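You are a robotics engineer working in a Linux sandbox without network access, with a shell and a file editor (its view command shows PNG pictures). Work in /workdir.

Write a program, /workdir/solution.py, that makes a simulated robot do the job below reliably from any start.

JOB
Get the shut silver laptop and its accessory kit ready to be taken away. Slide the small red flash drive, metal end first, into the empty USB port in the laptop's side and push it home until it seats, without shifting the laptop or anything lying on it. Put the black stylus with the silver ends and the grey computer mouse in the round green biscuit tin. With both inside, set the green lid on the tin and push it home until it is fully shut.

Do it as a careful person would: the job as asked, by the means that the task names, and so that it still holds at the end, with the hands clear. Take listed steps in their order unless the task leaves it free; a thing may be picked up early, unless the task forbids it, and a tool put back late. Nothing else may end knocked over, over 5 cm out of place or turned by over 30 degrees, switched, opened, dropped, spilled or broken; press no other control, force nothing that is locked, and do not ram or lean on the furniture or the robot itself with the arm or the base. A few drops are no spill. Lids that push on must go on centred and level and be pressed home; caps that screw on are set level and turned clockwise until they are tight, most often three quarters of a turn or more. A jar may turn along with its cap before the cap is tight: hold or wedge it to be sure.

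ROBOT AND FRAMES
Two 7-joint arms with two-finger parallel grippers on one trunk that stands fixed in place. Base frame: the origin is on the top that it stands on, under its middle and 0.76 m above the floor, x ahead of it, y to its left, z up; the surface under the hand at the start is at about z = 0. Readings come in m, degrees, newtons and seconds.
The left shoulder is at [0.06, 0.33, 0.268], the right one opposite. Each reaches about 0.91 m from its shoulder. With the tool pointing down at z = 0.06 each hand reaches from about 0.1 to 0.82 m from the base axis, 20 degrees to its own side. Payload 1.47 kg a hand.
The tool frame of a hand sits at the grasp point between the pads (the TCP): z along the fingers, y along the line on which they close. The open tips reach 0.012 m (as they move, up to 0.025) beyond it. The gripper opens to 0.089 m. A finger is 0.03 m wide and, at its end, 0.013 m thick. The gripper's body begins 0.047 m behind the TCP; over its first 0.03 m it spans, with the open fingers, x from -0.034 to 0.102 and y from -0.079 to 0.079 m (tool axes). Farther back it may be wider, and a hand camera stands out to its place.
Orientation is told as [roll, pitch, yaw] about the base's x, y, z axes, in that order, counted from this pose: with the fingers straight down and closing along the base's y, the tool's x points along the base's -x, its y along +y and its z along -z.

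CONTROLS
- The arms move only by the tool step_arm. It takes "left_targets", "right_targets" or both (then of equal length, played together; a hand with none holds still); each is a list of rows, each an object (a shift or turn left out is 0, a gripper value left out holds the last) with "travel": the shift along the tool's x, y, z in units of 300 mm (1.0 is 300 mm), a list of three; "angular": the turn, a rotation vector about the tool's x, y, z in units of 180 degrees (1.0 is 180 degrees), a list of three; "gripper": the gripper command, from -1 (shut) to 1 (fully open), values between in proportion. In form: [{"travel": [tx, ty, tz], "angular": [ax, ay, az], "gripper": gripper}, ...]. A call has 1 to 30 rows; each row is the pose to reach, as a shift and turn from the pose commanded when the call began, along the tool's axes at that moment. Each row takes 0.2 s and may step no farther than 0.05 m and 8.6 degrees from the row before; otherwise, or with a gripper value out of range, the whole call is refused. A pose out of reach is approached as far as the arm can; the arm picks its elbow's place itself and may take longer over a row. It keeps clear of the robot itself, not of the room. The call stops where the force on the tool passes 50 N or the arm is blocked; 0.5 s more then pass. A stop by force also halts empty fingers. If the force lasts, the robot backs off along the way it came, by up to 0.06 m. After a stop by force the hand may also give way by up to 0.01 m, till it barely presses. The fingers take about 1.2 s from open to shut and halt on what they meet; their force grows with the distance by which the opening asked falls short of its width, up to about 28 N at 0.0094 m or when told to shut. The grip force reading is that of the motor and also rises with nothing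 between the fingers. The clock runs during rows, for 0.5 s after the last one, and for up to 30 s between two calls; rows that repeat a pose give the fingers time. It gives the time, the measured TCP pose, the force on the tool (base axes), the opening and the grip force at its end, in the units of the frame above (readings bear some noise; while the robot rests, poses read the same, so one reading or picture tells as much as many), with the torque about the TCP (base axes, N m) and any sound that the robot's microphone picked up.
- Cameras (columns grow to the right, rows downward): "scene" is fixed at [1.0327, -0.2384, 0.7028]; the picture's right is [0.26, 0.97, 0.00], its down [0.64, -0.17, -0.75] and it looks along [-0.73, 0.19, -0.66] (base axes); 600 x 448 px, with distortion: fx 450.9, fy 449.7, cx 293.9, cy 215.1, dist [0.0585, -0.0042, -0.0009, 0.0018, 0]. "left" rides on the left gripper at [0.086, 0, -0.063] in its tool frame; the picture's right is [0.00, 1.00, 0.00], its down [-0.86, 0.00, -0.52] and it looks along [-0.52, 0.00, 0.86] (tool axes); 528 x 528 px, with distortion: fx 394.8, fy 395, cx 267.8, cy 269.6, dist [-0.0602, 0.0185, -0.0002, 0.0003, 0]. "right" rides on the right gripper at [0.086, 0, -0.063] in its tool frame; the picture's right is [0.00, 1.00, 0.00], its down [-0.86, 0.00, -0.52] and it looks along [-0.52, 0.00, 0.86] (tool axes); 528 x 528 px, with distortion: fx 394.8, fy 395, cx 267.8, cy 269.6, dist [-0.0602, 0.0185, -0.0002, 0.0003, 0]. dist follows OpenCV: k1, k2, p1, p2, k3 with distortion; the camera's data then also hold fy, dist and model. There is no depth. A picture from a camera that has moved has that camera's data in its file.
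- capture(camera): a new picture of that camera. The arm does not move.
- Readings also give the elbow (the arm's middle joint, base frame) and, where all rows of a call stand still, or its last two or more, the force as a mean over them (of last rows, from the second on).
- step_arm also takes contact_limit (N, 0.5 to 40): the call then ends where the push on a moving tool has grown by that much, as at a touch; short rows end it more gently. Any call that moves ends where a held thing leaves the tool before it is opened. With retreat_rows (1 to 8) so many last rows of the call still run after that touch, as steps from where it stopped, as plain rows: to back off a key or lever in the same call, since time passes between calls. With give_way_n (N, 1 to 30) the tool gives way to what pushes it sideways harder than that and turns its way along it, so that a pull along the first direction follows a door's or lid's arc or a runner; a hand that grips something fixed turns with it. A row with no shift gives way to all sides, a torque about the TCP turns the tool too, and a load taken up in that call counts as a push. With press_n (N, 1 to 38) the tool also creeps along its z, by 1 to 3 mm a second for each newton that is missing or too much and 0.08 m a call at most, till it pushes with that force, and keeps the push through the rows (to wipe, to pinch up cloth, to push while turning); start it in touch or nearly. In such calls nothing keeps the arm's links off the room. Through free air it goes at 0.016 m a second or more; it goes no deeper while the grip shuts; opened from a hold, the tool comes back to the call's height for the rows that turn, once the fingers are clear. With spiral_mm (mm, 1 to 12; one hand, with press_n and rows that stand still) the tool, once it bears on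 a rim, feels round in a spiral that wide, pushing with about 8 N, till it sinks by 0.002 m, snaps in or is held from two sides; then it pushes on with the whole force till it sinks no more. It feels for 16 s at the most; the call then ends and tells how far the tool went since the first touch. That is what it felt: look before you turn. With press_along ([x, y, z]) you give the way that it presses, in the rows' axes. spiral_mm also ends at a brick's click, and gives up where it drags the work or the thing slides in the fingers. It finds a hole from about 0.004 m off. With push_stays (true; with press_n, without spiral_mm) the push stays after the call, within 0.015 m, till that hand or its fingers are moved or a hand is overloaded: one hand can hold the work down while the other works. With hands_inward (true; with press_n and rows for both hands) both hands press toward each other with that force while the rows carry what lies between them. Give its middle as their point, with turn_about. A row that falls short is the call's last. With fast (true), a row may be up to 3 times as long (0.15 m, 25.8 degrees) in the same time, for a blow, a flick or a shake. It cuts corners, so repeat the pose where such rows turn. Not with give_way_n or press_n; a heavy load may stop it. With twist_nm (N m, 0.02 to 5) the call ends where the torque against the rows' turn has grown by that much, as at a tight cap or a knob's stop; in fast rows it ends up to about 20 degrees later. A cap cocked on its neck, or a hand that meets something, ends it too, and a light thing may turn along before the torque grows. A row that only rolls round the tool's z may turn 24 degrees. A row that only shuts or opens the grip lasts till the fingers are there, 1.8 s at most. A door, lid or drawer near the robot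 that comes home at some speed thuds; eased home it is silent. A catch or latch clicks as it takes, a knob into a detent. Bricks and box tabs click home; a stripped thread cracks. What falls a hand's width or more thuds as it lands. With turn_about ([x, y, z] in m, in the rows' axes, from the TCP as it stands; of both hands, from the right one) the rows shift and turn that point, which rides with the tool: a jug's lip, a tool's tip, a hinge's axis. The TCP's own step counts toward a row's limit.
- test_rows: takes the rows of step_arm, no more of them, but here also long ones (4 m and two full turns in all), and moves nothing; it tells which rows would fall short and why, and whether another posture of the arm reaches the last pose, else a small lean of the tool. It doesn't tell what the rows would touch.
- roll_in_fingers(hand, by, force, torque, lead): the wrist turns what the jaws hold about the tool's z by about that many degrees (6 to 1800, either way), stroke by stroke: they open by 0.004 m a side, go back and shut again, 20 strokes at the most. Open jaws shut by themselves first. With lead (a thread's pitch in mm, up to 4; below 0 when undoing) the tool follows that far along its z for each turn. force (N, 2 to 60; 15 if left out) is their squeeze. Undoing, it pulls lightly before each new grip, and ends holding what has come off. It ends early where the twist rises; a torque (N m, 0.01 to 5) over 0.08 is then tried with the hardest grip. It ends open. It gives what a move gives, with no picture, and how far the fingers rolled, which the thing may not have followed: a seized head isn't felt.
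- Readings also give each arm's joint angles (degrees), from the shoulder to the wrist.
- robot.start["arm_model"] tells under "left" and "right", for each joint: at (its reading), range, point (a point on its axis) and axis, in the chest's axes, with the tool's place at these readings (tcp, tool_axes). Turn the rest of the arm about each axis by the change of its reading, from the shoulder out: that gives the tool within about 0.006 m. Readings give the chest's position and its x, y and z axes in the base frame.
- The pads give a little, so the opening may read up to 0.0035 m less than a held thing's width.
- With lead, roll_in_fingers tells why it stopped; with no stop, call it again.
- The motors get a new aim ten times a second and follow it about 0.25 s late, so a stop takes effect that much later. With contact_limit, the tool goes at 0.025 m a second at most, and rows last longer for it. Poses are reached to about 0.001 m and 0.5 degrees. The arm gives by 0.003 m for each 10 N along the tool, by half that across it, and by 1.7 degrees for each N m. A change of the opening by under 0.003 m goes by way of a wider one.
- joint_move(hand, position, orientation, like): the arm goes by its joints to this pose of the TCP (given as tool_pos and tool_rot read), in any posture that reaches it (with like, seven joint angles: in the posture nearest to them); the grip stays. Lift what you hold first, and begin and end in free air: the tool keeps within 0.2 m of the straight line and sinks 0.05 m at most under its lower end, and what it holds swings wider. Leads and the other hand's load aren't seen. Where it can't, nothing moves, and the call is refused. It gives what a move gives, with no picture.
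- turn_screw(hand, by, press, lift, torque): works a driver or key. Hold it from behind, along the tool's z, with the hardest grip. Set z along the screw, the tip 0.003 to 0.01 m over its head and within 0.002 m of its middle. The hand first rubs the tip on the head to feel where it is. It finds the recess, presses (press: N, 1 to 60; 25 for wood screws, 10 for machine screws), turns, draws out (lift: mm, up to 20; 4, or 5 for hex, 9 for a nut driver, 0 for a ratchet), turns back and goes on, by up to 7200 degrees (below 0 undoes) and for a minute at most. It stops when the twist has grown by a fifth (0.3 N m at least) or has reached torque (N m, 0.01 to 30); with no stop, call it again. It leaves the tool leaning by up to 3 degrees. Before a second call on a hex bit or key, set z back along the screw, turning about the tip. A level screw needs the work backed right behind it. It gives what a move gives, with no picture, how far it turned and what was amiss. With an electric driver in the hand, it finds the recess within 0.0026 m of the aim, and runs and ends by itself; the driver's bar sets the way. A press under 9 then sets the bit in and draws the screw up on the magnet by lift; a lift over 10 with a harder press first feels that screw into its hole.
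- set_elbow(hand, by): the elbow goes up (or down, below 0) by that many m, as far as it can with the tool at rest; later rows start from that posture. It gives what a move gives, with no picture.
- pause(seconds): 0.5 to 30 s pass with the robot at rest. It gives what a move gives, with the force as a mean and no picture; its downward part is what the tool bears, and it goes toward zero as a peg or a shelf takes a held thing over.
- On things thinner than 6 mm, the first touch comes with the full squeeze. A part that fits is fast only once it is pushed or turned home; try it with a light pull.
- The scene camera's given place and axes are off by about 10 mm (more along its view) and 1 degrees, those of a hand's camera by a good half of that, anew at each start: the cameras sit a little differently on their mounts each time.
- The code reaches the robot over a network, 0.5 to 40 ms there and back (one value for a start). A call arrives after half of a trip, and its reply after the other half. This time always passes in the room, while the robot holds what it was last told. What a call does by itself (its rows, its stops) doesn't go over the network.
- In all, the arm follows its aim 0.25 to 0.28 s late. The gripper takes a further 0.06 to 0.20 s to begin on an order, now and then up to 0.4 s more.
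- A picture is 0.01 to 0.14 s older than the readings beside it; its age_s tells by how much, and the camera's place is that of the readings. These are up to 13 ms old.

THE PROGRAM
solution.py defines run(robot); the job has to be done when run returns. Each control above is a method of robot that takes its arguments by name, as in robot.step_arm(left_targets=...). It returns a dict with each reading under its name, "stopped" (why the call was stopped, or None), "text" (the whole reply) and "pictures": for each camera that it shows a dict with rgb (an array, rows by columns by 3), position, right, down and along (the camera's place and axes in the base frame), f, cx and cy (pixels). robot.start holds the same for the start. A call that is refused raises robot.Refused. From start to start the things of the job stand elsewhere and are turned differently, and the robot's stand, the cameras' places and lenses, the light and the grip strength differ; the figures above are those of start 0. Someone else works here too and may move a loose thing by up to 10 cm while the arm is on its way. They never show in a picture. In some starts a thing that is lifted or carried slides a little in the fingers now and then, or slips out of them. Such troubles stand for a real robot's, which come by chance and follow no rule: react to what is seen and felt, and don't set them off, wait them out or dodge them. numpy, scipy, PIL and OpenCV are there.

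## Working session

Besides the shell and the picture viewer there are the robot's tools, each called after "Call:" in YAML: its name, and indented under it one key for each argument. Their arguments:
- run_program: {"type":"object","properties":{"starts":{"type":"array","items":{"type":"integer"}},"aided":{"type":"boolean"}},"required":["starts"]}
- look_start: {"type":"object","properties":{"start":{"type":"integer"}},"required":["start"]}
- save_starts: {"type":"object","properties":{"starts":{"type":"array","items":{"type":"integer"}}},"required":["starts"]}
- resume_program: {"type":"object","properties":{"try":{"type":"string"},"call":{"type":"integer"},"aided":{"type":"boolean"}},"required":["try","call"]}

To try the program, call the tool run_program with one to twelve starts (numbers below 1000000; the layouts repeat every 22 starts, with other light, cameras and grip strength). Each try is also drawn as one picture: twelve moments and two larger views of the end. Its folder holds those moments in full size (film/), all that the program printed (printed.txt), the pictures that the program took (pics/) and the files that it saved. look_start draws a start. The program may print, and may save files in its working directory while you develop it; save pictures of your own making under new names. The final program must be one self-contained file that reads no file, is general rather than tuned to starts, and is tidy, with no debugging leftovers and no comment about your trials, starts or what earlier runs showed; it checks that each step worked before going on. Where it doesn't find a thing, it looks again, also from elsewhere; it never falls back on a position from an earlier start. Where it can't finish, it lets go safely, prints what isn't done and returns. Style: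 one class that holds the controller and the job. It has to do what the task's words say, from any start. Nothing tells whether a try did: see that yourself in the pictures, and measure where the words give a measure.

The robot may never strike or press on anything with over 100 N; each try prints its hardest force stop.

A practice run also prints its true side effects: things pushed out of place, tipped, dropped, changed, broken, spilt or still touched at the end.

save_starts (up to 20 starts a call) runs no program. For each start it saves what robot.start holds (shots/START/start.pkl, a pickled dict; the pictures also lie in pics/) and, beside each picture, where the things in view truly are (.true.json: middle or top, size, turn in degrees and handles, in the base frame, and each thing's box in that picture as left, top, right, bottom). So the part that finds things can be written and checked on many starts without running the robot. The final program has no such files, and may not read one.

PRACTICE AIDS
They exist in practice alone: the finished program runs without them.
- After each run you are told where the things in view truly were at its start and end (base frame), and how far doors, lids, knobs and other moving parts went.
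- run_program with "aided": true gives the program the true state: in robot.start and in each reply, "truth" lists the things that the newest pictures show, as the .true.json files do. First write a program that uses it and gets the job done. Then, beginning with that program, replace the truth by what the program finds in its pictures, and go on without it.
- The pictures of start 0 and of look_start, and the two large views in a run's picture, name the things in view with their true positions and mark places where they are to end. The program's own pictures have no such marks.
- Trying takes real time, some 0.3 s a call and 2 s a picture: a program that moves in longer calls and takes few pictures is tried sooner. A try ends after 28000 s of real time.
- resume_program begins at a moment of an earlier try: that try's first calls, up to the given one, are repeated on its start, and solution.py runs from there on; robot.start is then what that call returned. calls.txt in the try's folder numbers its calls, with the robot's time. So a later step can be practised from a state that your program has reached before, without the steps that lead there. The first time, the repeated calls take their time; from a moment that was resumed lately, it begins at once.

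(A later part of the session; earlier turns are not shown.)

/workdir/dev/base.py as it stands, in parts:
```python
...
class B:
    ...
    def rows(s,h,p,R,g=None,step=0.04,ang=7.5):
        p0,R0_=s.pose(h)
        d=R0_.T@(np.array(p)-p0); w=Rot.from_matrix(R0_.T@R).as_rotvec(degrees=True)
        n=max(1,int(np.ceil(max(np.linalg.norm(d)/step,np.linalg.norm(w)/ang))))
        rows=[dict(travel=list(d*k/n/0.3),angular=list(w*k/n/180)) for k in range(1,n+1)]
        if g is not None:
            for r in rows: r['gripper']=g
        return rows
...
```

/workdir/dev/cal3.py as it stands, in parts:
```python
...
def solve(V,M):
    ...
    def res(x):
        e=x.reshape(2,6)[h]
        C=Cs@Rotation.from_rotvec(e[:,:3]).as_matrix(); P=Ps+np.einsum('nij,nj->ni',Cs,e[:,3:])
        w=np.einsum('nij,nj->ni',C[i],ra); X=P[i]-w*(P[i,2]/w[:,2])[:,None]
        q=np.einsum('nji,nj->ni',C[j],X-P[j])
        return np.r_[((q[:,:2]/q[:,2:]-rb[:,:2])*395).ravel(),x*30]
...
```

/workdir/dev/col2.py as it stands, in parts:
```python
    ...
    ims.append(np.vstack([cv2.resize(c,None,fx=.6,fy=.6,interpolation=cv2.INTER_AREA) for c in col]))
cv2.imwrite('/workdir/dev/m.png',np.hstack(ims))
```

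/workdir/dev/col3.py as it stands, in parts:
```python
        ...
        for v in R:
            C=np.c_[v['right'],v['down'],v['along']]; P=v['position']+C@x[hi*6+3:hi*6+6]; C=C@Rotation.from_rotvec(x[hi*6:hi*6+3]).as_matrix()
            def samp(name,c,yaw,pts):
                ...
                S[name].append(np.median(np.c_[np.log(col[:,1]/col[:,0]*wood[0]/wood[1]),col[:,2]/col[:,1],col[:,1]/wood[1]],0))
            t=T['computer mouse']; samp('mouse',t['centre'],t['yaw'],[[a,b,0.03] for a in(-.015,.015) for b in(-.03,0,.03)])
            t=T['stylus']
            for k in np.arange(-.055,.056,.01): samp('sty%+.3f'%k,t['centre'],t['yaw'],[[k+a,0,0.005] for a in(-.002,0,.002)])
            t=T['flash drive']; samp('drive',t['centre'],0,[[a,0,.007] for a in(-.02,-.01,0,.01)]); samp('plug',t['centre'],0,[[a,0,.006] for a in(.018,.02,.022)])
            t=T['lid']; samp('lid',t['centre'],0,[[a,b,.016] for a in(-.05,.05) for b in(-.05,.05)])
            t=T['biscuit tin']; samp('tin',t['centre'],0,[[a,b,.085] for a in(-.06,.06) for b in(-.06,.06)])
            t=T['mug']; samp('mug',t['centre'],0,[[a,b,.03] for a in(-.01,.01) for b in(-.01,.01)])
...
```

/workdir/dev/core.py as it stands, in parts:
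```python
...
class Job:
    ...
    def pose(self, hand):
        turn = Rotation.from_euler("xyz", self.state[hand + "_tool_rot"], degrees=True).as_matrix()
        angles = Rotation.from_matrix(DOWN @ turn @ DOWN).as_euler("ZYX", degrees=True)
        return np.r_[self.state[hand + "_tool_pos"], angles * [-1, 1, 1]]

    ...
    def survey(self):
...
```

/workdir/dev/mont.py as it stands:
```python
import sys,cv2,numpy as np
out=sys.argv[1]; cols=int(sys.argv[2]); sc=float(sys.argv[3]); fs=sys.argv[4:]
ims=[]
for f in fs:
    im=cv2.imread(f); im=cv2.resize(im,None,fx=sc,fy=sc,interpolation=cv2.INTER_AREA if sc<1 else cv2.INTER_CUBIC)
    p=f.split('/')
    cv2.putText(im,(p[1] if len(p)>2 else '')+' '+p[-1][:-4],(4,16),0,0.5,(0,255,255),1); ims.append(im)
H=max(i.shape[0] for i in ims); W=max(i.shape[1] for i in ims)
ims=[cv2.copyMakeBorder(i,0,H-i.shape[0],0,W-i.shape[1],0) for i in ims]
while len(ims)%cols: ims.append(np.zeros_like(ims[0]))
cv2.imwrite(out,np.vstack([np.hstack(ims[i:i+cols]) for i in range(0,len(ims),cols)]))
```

```bash
cd /workdir; cat > dev/a_head.py <<'E'
"""Plugs the flash drive into the laptop, packs stylus and mouse into the tin and shuts the tin.

A pose of a hand is [x, y, z, yaw, pitch, roll] in m and degrees; at yaw 0 the fingers point down with the
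camera behind them on the robot's side, and a positive pitch raises the camera. The place of a thing on the
desk is [x, y, yaw of its long axis].
"""
from collections import namedtuple
from itertools import combinations, product

import cv2
import numpy as np
from scipy import ndimage
from scipy.optimize import least_squares
from scipy.spatial.transform import Rotation

HANDS = ("left", "right")
SIDE = {"left": 1, "right": -1}
DOWN = np.diag([-1.0, 1.0, -1.0])
UP = np.array([0.0, 0.0, 1.0])
CRUISE = 0.27
OPEN = 0.0888

# Outline of a thing: half length, half width, corner radius, heights of its lower and upper edge,
# the tone that fills it, and the cell size with which it is sought.
Shape = namedtuple("Shape", "length width corner low high tone cell")
SHAPES = {
    "tin": Shape(0.098, 0.098, 0.098, 0.085, 0.085, "grey", 0.005),
    "lid": Shape(0.101, 0.101, 0.101, 0.002, 0.012, "green", 0.005),
    "laptop": Shape(0.1625, 0.1135, 0.01, 0.005, 0.014, "foreign", 0.006),
    "mouse": Shape(0.056, 0.0315, 0.03, 0.006, 0.016, "grey", 0.004),
    "stylus": Shape(0.061, 0.0047, 0.002, 0.0045, 0.0045, "foreign", 0.002),
    "drive": Shape(0.020, 0.0075, 0.001, 0.001, 0.007, "red", 0.002),
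}


class Job:
    def __init__(self, robot):
        self.robot = robot
        self.state = robot.start
        self.shoulder = {h: np.array(robot.start["arm_model"][h]["point"][0][:2]) for h in HANDS}
        self.mount = {h: np.zeros(6) for h in HANDS}
        self.wood = {}
        self.views = []
        self.places = {}

    # ---------------------------------------------------------------- geometry

    @staticmethod
    def wrap(angle, period=360.0):
        return (angle + period / 2) % period - period / 2

    @staticmethod
    def axes(pose):
        """The tool's axes in the base frame, as columns."""
        return DOWN @ Rotation.from_euler("ZYX", np.asarray(pose[3:]) * [-1, 1, 1], degrees=True).as_matrix()

    @staticmethod
    def flat(yaw):
        """Level axes that are turned by yaw, as rows."""
        return Rotation.from_euler("z", -yaw, degrees=True).as_matrix()

    def spot(self, place, local):
        """Base coordinates of points that are given along, across and above a place."""
        return np.asarray(local) @ self.flat(place[2]) + [place[0], place[1], 0.0]

    @staticmethod
    def outside(shape, along, across):
        """Signed distance from a shape's outline."""
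        a = np.abs(along) - shape.length + shape.corner
        b = np.abs(across) - shape.width + shape.corner
        return np.hypot(np.maximum(a, 0), np.maximum(b, 0)) + np.minimum(np.maximum(a, b), 0) - shape.corner

    @staticmethod
    def outline(shape, count=160):
        """Evenly spaced points on a shape's outline, and their outward normals."""
        angle = np.radians(np.arange(361.0) + 0.01)
        normal = np.column_stack([np.cos(angle), np.sin(angle)])
        ring = np.sign(normal) * [shape.length - shape.corner, shape.width - shape.corner] + shape.corner * normal
        run = np.r_[0, np.cumsum(np.linalg.norm(np.diff(ring, axis=0), axis=1))]
        at = np.linspace(0, run[-1], count, endpoint=False)
        angle = np.interp(at, run, angle)
        return (np.column_stack([np.interp(at, run, ring[:, 0]), np.interp(at, run, ring[:, 1]), 0 * at]),
                np.column_stack([np.cos(angle), np.sin(angle), 0 * at]))

    @staticmethod
    def tip(width):
        """How far the fingertips reach beyond the TCP at an opening."""
        return np.sqrt(0.055 ** 2 - (width / 2 - 0.009) ** 2) - 0.0296

    def gripper(self, width):
        """The hand at an opening as boxes in the tool frame, the four of the fingers first."""
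        pad, tip = width / 2, self.tip(width)
        boxes = []
        for side in (1, -1):
            boxes.append([(-0.015, 0.015), (side * pad, side * (pad + 0.013)), (tip - 0.035, tip)])
            boxes.append([(-0.017, 0.017), (side * pad, side * (pad + 0.032)), (-0.047, tip - 0.035)])
        span = max(0.055, pad + 0.0345)
        return boxes + [[(-0.034, 0.034), (-span, span), (-0.077, -0.047)],
                        [(0.034, 0.102), (-0.023, 0.023), (-0.095, -0.047)],
                        [(-0.06, 0.04), (-0.06, 0.06), (-0.15, -0.077)]]
E
cat > dev/b_see.py <<'E'

    # ---------------------------------------------------------------- pictures

    def camera(self, view, mount=None):
        """Place and axes of the camera that took a view, corrected for how it sits on its mount."""
        mount = self.mount[view["hand"]] if mount is None else mount
        lens = np.column_stack([view[key] for key in ("right", "down", "along")])
        return view["position"] + lens @ mount[3:], lens @ Rotation.from_rotvec(mount[:3]).as_matrix()

    def project(self, view, points):
        origin, lens = self.camera(view)
        local = (points - origin) @ lens
        x, y = (local[..., k] / np.maximum(local[..., 2], 1e-3) for k in (0, 1))
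        k1, k2, p1, p2, k3 = view["dist"]
        r = np.minimum(x * x + y * y, 1.5)
        gain = 1 + r * (k1 + r * (k2 + r * k3))
        return (view["cx"] + view["f"] * (x * gain + 2 * p1 * x * y + p2 * (r + 2 * x * x)),
                view["cy"] + view["fy"] * (y * gain + 2 * p2 * x * y + p1 * (r + 2 * y * y)))

    def unhidden(self, view):
        """Mask of the pixels that the hand's own fingers leave free."""
        if "mask" not in view:
            mask = np.ones(view["rgb"].shape[:2], np.uint8)
            for box in self.gripper(view["width"])[:4]:
                corners = view["pose"][:3] + np.array(list(product(*box))) @ self.axes(view["pose"]).T
                pixels = np.column_stack(self.project(view, corners)).astype(np.int32)
                cv2.fillConvexPoly(mask, cv2.convexHull(pixels), 0)
            view["mask"] = cv2.erode(mask, np.ones((9, 9), np.uint8)) > 0
        return view["mask"]

    def colours(self, view, points):
        """Red, green and blue at a two-dimensional array of points; NaN where they are not in view."""
        u, v = (np.clip(c, -9, 9999).astype(np.float32) for c in self.project(view, points))
        image = np.where(self.unhidden(view)[..., None], view["rgb"] + np.float32(3), np.float32("nan"))
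        return np.moveaxis(cv2.remap(image, u, v, cv2.INTER_LINEAR, borderValue=(np.nan,) * 3), -1, 0)

    def tone(self, view, points, name):
        """How well the colour at each point suits a tone, 0 to 1. Colours are judged against the desk's wood."""
        def over(value, limit, soft):
            return np.clip((value - limit) / soft + 0.5, 0, 1)

        red, green, blue = self.colours(view, points)
        wood = self.wood[view["hand"]]
        tint, cool, light = np.log(green / red * wood[0] / wood[1]), blue / green, green / wood[1]
        if name == "red":
            return over(cool - tint, 0.82, 0.2) * over(-tint, -0.12, 0.1)
        if name == "green":
            return over(tint, 0.58, 0.25) * over(-cool, -0.72, 0.1)
        if name == "grey":
            return over(tint, 0.29, 0.2) * over(cool, 0.55, 0.25) * over(-tint, -0.72, 0.1) * over(light, 0.4, 0.2)
        black = over(tint, 0.1, 0.1) * over(cool, 0.5, 0.1) * over(-cool, -1.05, 0.1) * over(-light, -0.75, 0.2)
        return black if name == "black" else np.maximum(black, over(tint, 0.27, 0.12))

    def calibrate(self):
        """Learns the wood's colour and the cameras' mounts from the grain that several views share."""
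        sift = cv2.SIFT_create(1500, contrastThreshold=0.008, edgeThreshold=15)
        marks, samples = [], {hand: [] for hand in HANDS}
        for number, view in enumerate(self.views):
            hue, saturation, value = cv2.split(cv2.cvtColor(view["rgb"], cv2.COLOR_RGB2HSV))
            wood = cv2.medianBlur(((hue < 25) & (saturation > 130) & (value > 40)).astype(np.uint8), 5)
            wood = cv2.erode(wood, np.ones((9, 9), np.uint8))
            samples[view["hand"]].append(view["rgb"][wood > 0][::16])
            keys, codes = sift.detectAndCompute(cv2.cvtColor(view["rgb"], cv2.COLOR_RGB2GRAY), wood)
            if keys:
                matrix = np.array([[view["f"], 0, view["cx"]], [0, view["fy"], view["cy"]], [0, 0, 1]])
                pixels = np.array([[key.pt] for key in keys]) - 0.25
                rays = np.insert(cv2.undistortPoints(pixels, matrix, np.array(view["dist"]))[:, 0], 2, 1, axis=1)
                origin, lens = self.camera(view)
                ways = rays @ lens.T
                marks.append((number, rays, codes / 512, origin - ways * origin[2] / ways[:, 2:]))
        self.wood = {hand: np.median(np.concatenate(samples[hand]), axis=0) + 3 for hand in HANDS}
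        pairs = []
        for (i, rays_i, codes_i, desk_i), (j, rays_j, codes_j, desk_j) in combinations(marks, 2):
            likeness = codes_i @ codes_j.T
            best = likeness.argmax(axis=1)
            good = (likeness.max(axis=1) > 0.9) & (np.linalg.norm(desk_i - desk_j[best], axis=1) < 0.035)
            pairs.append((np.full(good.sum(), i), np.full(good.sum(), j), rays_i[good], rays_j[best[good]]))
        i, j, rays_i, rays_j = (np.concatenate(part) for part in zip(*pairs))

        def misfit(mounts):
            cameras = [self.camera(view, mounts.reshape(2, 6)[HANDS.index(view["hand"])]) for view in self.views]
            origins, lenses = (np.array(part) for part in zip(*cameras))
            ways = np.einsum("nij,nj->ni", lenses[i], rays_i)
            seen = np.einsum("nji,nj->ni", lenses[j], origins[i] - ways * origins[i, 2:] / ways[:, 2:] - origins[j])
            return np.r_[400 * (seen[:, :2] / seen[:, 2:] - rays_j[:, :2]).ravel(), 30 * mounts]

        mounts = np.zeros(12)
        for scale in (5.0, 2.0, 0.8):
            mounts = least_squares(misfit, mounts, loss="cauchy", f_scale=scale, x_scale=0.01).x
        self.mount = dict(zip(HANDS, mounts.reshape(2, 6)))

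    # ---------------------------------------------------------------- finding things

    def chart(self, views, points, tone):
        """A tone at the points, averaged over views with the steepest and nearest counting most."""
        total = weight = 1e-12
        for view in views:
            value = self.tone(view, points, tone)
            ray = points - self.camera(view)[0]
            share = np.isfinite(value) * ray[..., 2] ** 4 / np.einsum("...i,...i", ray, ray) ** 3
            total, weight = total + share * np.nan_to_num(value), weight + share
        return np.where(weight > 1e-9, total / weight, np.nan)

    def search(self, name, views, near=None, radius=0.15):
        """The likeliest places of a thing, best first: it fills its shape and stands out from what is round it."""
        shape = SHAPES[name]
        cell, border = shape.cell, 0.012
        if near is None:
            xs, ys = np.arange(-0.1, 0.85, cell), np.arange(-0.8, 0.8, cell)
        else:
            xs, ys = (c + np.arange(-1, 1, cell / (radius + shape.length)) * (radius + shape.length) for c in near[:2])
        grid = np.stack(np.meshgrid(xs, ys, [shape.high], indexing="ij"), axis=-1)[:, :, 0]
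        filling, ground = {"stylus": ("black", "foreign"), "mouse": ("grey", "foreign"),
                           "laptop": ("grey", "foreign")}.get(name, (shape.tone, shape.tone))
        fill = np.nan_to_num(self.chart(views, grid, filling), nan=0.3).astype(np.float32)
        surround = np.nan_to_num(self.chart(views, grid, ground), nan=0.3).astype(np.float32)
        reach = int((np.hypot(shape.length, shape.width) + border) / cell) + 2
        offsets = np.moveaxis(np.mgrid[-reach:reach + 1, -reach:reach + 1], 0, -1) * cell
        yaws = [0.0] if shape.length == shape.width else np.arange(0.0, 180.0, 15.0 if name == "mouse" else 5.0)
        best, best_yaw = np.full(fill.shape, -1.0), np.zeros(fill.shape)
        for yaw in yaws:
            along, across = np.moveaxis(offsets @ self.flat(yaw)[:2, :2].T, -1, 0)
            distance = self.outside(shape, along, across)
            inner = (distance < -0.0015) & (np.abs(along) < (0.036 if name == "stylus" else 1))
            outer = (distance > 0.003) & (distance < border)
            score = cv2.filter2D(fill, -1, inner / inner.sum()) - cv2.filter2D(surround, -1, outer / outer.sum())
            best, best_yaw = np.maximum(best, score), np.where(score > best, yaw, best_yaw)
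        peaks = np.argwhere((best == ndimage.maximum_filter(best, int(0.08 / cell))) & (best > 0.25))
        found = [(best[a, b], np.array([xs[a], ys[b], best_yaw[a, b]])) for a, b in peaks]
        return sorted(found, key=lambda item: -item[0])

    def trace(self, shape, view, place):
        """Fits a shape's outline to the edges in a view: its place, and the share of the outline that agrees."""
        points, normals = self.outline(shape)
        place, share = np.array(place, float), 0.0
        for span in (3 * shape.cell, 1.5 * shape.cell, shape.cell):
            facing = normals @ self.flat(place[2])
            rim = self.spot(place, points)
            rim[:, 2] = np.where(np.einsum("ni,ni->n", facing, self.camera(view)[0] - rim) > 0, shape.low, shape.high)
            steps = np.linspace(-span, span, 41)
            profile = self.tone(view, rim[:, None] + facing[:, None] * steps[:, None], shape.tone)
            fall = -np.diff(profile, axis=1)
            strength = np.nan_to_num(ndimage.uniform_filter1d(np.nan_to_num(fall), 15, axis=1, mode="constant")) * 15
            window = np.abs(np.arange(40) - strength.argmax(axis=1)[:, None]) <= 7
            drop = np.where(window, np.maximum(np.nan_to_num(fall), 0), 0)
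            edge = (strength.max(axis=1) > 0.5) & np.isfinite(profile).all(axis=1)
            if edge.sum() < 20:
                return place, 0.0
            shift = (drop @ (steps[1:] + steps[:-1]) / 2)[edge] / drop.sum(axis=1)[edge]
            lever = np.cross(points, normals)[edge, 2]
            design = np.column_stack([facing[edge, :2], lever, np.ones(edge.sum())])
            fit = least_squares(lambda x: np.r_[design @ x - shift, x[2] * 0.003, x[3] * 2], np.zeros(4),
                                loss="cauchy", f_scale=span / 6, x_scale=[1e-3, 1e-3, 1e-2, 1e-3]).x
            place += [fit[0], fit[1], np.degrees(fit[2])]
            share = np.sum(np.abs(design @ fit - shift) < span / 2) / len(points)
            self.dbg = (fit[3], np.median(np.abs(design @ fit - shift)))
        return place, share
E
cat > dev/off.py <<'E'
import pickle,glob,sys,re,time,types,numpy as np,cv2
np.set_printoptions(precision=2,suppress=True,linewidth=190)
sys.path.insert(0,'/workdir/dev')
src=''.join(open(f).read() for f in sorted(glob.glob('/workdir/dev/[a-h]_*.py')))
exec(compile(src,'sol','exec'))
def load(f):
    d=pickle.load(open(f,'rb')); x,T=pickle.load(open(f.replace('survey','cal'),'rb'))
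    j=Job(types.SimpleNamespace(start=d['start'])); j.views=d['views'][2:]
    j.mount=dict(zip(HANDS,x.reshape(2,6)))
    for h in HANDS:
        allp=np.concatenate([v['rgb'][::4,::4].reshape(-1,3) for v in j.views if v['hand']==h]); hsv=cv2.cvtColor(allp[None],cv2.COLOR_RGB2HSV)[0]
        j.wood[h]=np.median(allp[(hsv[:,1]>130)&(hsv[:,0]<25)&(hsv[:,2]>40)],0)+3
    P={}
    for n,k,o in (('tin','biscuit tin',0),('lid','lid',0),('laptop','laptop',0),('mouse','computer mouse',90),('stylus','stylus',0),('drive','flash drive',90)):
        P[n]=np.r_[T[k]['centre'][:2],T[k]['yaw']+o]
    P['drive'][0]-=0.006
    return j,P
E
cat > dev/t1.py <<'E'
from off import *
for f in sorted(glob.glob('/workdir/runs/01[45]*/survey.pkl')):
    j,P=load(f); t0=time.time(); out=f[14:25]
    for n in SHAPES:
        c=j.search(n,j.views)
        hit=[k for k,(s,p) in enumerate(c) if np.linalg.norm(p[:2]-P[n][:2])<0.03]
        oth=[(s,p) for k,(s,p) in enumerate(c) if k not in hit]
        out+=f" | {n} {c[hit[0]][0] if hit else 0:.2f} {np.linalg.norm(c[hit[0]][1][:2]-P[n][:2])*1000 if hit else 0:.0f}"+(f" o{oth[0][0]:.2f}{oth[0][1][:2]}" if oth else '')
    print(out,round(time.time()-t0))
E
cd dev; python3 t1.py
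```

```text
014_start0/ | tin 0.98 3 o0.43[0.62 0.11] | lid 0.94 0 | laptop 0.71 3 o0.66[0.58 0.11] | mouse 0.95 4 o0.56[ 0.81 -0.37] | stylus 0.95 9 o0.58[0.35 0.63] | drive 1.00 2 o0.75[ 0.69 -0.49] 20
014_start23 | tin 0.99 1 o0.47[ 0.85 -0.5 ] | lid 0.96 0 | laptop 0.70 2 o0.62[0.57 0.  ] | mouse 0.88 1 o0.55[ 0.69 -0.55] | stylus 0.83 8 o0.48[0.35 0.53] | drive 0.92 2 o0.86[ 0.69 -0.63] 18
015_start22 | tin 0.98 3 o0.44[0.12 0.33] | lid 0.93 0 | laptop 0.72 3 o0.65[0.58 0.11] | mouse 0.94 4 o0.55[0.32 0.72] | stylus 0.93 9 o0.60[0.35 0.63] | drive 0.99 3 o0.75[ 0.69 -0.49] 19
015_start25 | tin 0.97 2 o0.41[0.63 0.29] | lid 0.93 0 | laptop 0.74 2 o0.67[0.57 0.3 ] | mouse 0.88 4 o0.52[ 0.09 -0.3 ] | stylus 0.87 9 o0.73[0.32 0.8 ] | drive 0.99 0 o0.70[ 0.26 -0.29] 19
015_start26 | tin 0.90 3 o0.48[ 0.12 -0.32] | lid 0.97 0 | laptop 0.72 3 o0.64[0.57 0.21] | mouse 0.92 1 o0.59[ 0.05 -0.8 ] | stylus 0.84 9 o0.70[ 0.14 -0.8 ] | drive 0.99 0 o0.72[ 0.54 -0.71] 19
015_start29 | tin 0.98 2 o0.52[0.12 0.33] | lid 0.96 0 | laptop 0.74 2 o0.61[0.52 0.26] | mouse 0.91 3 o0.61[ 0.62 -0.68] | stylus 0.94 10 o0.66[0.3  0.79] | drive 1.00 0 o0.74[ 0.21 -0.34] 21
015_start34 | tin 0.97 2 o0.49[ 0.85 -0.5 ] | lid 0.92 0 | laptop 0.71 2 o0.61[0.57 0.01] | mouse 0.80 3 o0.55[0.7  0.52] | stylus 0.89 5 o0.59[0.35 0.53] | drive 0.94 0 o0.86[ 0.69 -0.63] 19
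015_start35 | tin 0.99 3 o0.49[0.62 0.41] | lid 0.91 5 | laptop 0.73 3 o0.69[0.57 0.41] | mouse 0.94 2 o0.52[ 0.09 -0.3 ] | stylus 0.92 6 o0.52[ 0.79 -0.57] | drive 0.99 0 o0.69[ 0.26 -0.19] 21
015_start39 | tin 0.90 3 o0.48[ 0.12 -0.32] | lid 0.95 0 | laptop 0.74 2 o0.65[0.52 0.35] | mouse 0.86 3 o0.51[ 0.09 -0.3 ] | stylus 0.88 9 o0.50[ 0.74 -0.49] | drive 0.84 2 o0.70[ 0.21 -0.23] 20
015_start42 | tin 0.92 2 o0.43[ 0.12 -0.32] | lid 0.93 0 | laptop 0.71 3 o0.65[0.57 0.21] | mouse 0.93 2 o0.54[ 0.05 -0.8 ] | stylus 0.92 7 o0.76[ 0.12 -0.8 ] | drive 0.99 2 o0.72[ 0.51 -0.7 ] 19
```

```bash
cd /workdir/dev; cat > t2.py <<'E'
from off import *
from collections import defaultdict
E=defaultdict(list)
rng=np.random.default_rng(0)
for f in sorted(glob.glob('/workdir/runs/01[45]*/survey.pkl')):
    j,P=load(f)
    for n in SHAPES:
        for v in j.views:
            st=P[n]+np.r_[rng.uniform(-1,1,2)*SHAPES[n].cell,rng.uniform(-2,2)]
            p,sh=j.trace(SHAPES[n],v,st)
            if sh>(0.4 if n in('laptop',) else 0.6):
                o=j.camera(v)[0]; d=o[:2]-P[n][:2]; u=d/np.linalg.norm(d); e=(p-P[n])[:2]*1000
                E[n].append(np.r_[e@j.flat(P[n][2])[:2,:2].T if n not in('tin','lid') else e,j.wrap(p[2]-P[n][2],180),e@u,sh,j.dbg[0]*1000,j.dbg[1]*1000,np.degrees(np.arctan2(np.linalg.norm(d),o[2]))])
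for n in E:
    a=np.array(E[n]); print(n,len(a),'\n  mean',a.mean(0),'\n  sd  ',a.std(0),'\n  max ',np.abs(a).max(0))
E
python3 t2.py
```

```text
tin 20 
  mean [ 0.29 -0.16  0.15  0.36  0.87 -0.23  0.21 28.47] 
  sd   [0.65 0.35 1.36 0.58 0.12 0.22 0.07 5.98] 
  max  [ 1.23  0.71  1.93  1.27  1.    0.65  0.34 36.32]
lid 38 
  mean [-0.87  0.24 -0.24 -1.28  0.89 -1.31  0.2  32.73] 
  sd   [0.53 1.08 1.06 0.67 0.11 0.21 0.1  8.89] 
  max  [ 2.2   2.38  1.98  2.83  1.    1.75  0.55 50.36]
laptop 33 
  mean [ 0.25  0.27 -0.01  0.84  0.55 -0.08  0.27 27.71] 
  sd   [ 0.98  1.56  0.14  1.26  0.11  0.85  0.09 10.77] 
  max  [ 2.53  3.47  0.4   2.96  0.74  2.62  0.49 48.07]
mouse 16 
  mean [ 0.89 -1.64 -0.19 -3.03  0.74 -1.42  0.52 28.65] 
  sd   [ 2.46  2.86  3.83  2.37  0.08  1.    0.15 13.12] 
  max  [ 5.95  8.06  8.57  9.19  0.86  2.84  0.87 43.09]
stylus 35 
  mean [ 1.08 -2.26 -0.   -1.88  0.76 -0.6   0.22 31.91] 
  sd   [ 1.63  0.92  0.41  1.71  0.07  0.49  0.07 11.08] 
  max  [ 3.36  4.36  0.93  4.5   0.9   1.28  0.38 53.07]
drive 47 
  mean [-0.64 -0.06  0.18 -0.23  0.88 -0.4   0.17 27.43] 
  sd   [ 1.32  0.44  0.24  1.12  0.09  0.36  0.03 11.47] 
  max  [ 3.86  1.    0.83  3.12  1.    1.11  0.28 49.82]
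```

```bash
cd /workdir; ls runs/010_start0/pics runs/006_start0/pics | grep png | tr '\n' ' '; cat dev/e7.py | head -60; python3 dev/mont.py dev/m.png 4 0.85 $(ls runs/010_start0/pics/*left.png | grep -v '/000_' | head -4) $(ls runs/006_start0/pics/*right.png | grep -v '/000_' | head -8)
```

```text
000_left.png 000_right.png 000_scene.png 008_right.png 014_right.png 017_right.png 021_right.png 032_right.png 038_right.png 043_right.png 068_right.png 069_scene.png 000_left.png 000_right.png 000_scene.png 152_left.png 158_left.png 161_left.png 162_scene.png 167_left.png 168_scene.png 170_scene.png 187_scene.png L=[(0, [0.079, -0.16], 124.0), (2, [0.087, -0.175], 151.0), (3, [0.154, -0.195], 127.0), (6, [0.169, -0.222], -21.0), (7, [0.032, -0.205], 70.0), (8, [0.198, -0.255], -29.0), (9, [0.073, -0.194], 179.0), (10, [0.072, -0.189], 112.0), (11, [0.102, -0.176], -108.0), (12, [0.106, -0.518], -165.0), (13, [0.151, -0.206], 121.0), (14, [0.142, -0.203], 71.0), (15, [0.07, -0.166], -7.0), (17, [0.058, -0.186], -30.0), (18, [0.107, -0.143], 126.0), (21, [0.035, -0.144], 18.0)]
def run(robot):
    b=B(robot)
    b.go('left',[0.35,0.4,0.3],rot(0,0,0)); b.go('right',[0.35,-0.45,0.3],rot(0,0,0))
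    f=open('probe.txt','w')
    for s,c,yaw in L:
        line=f'{s} '
        for h in ('right','left'):
            for flip in (90,-90):
                line+=f' {h[0]}{flip:+d}:'
                for t in (0,30):
                    rep=robot.test_rows(**{h+'_targets':b.rows(h,c+[0.022],rot(0,0,yaw+flip)@Ry(t),step=4,ang=360)})
                    x=rep['text']; print(s,h,flip,t,x,file=f)
                    line+='A' if 'another posture' in x and 'no other' not in x else 'l' if 'lean' in x else '-' if 'short' in x else 'Y'
        print(line)
```

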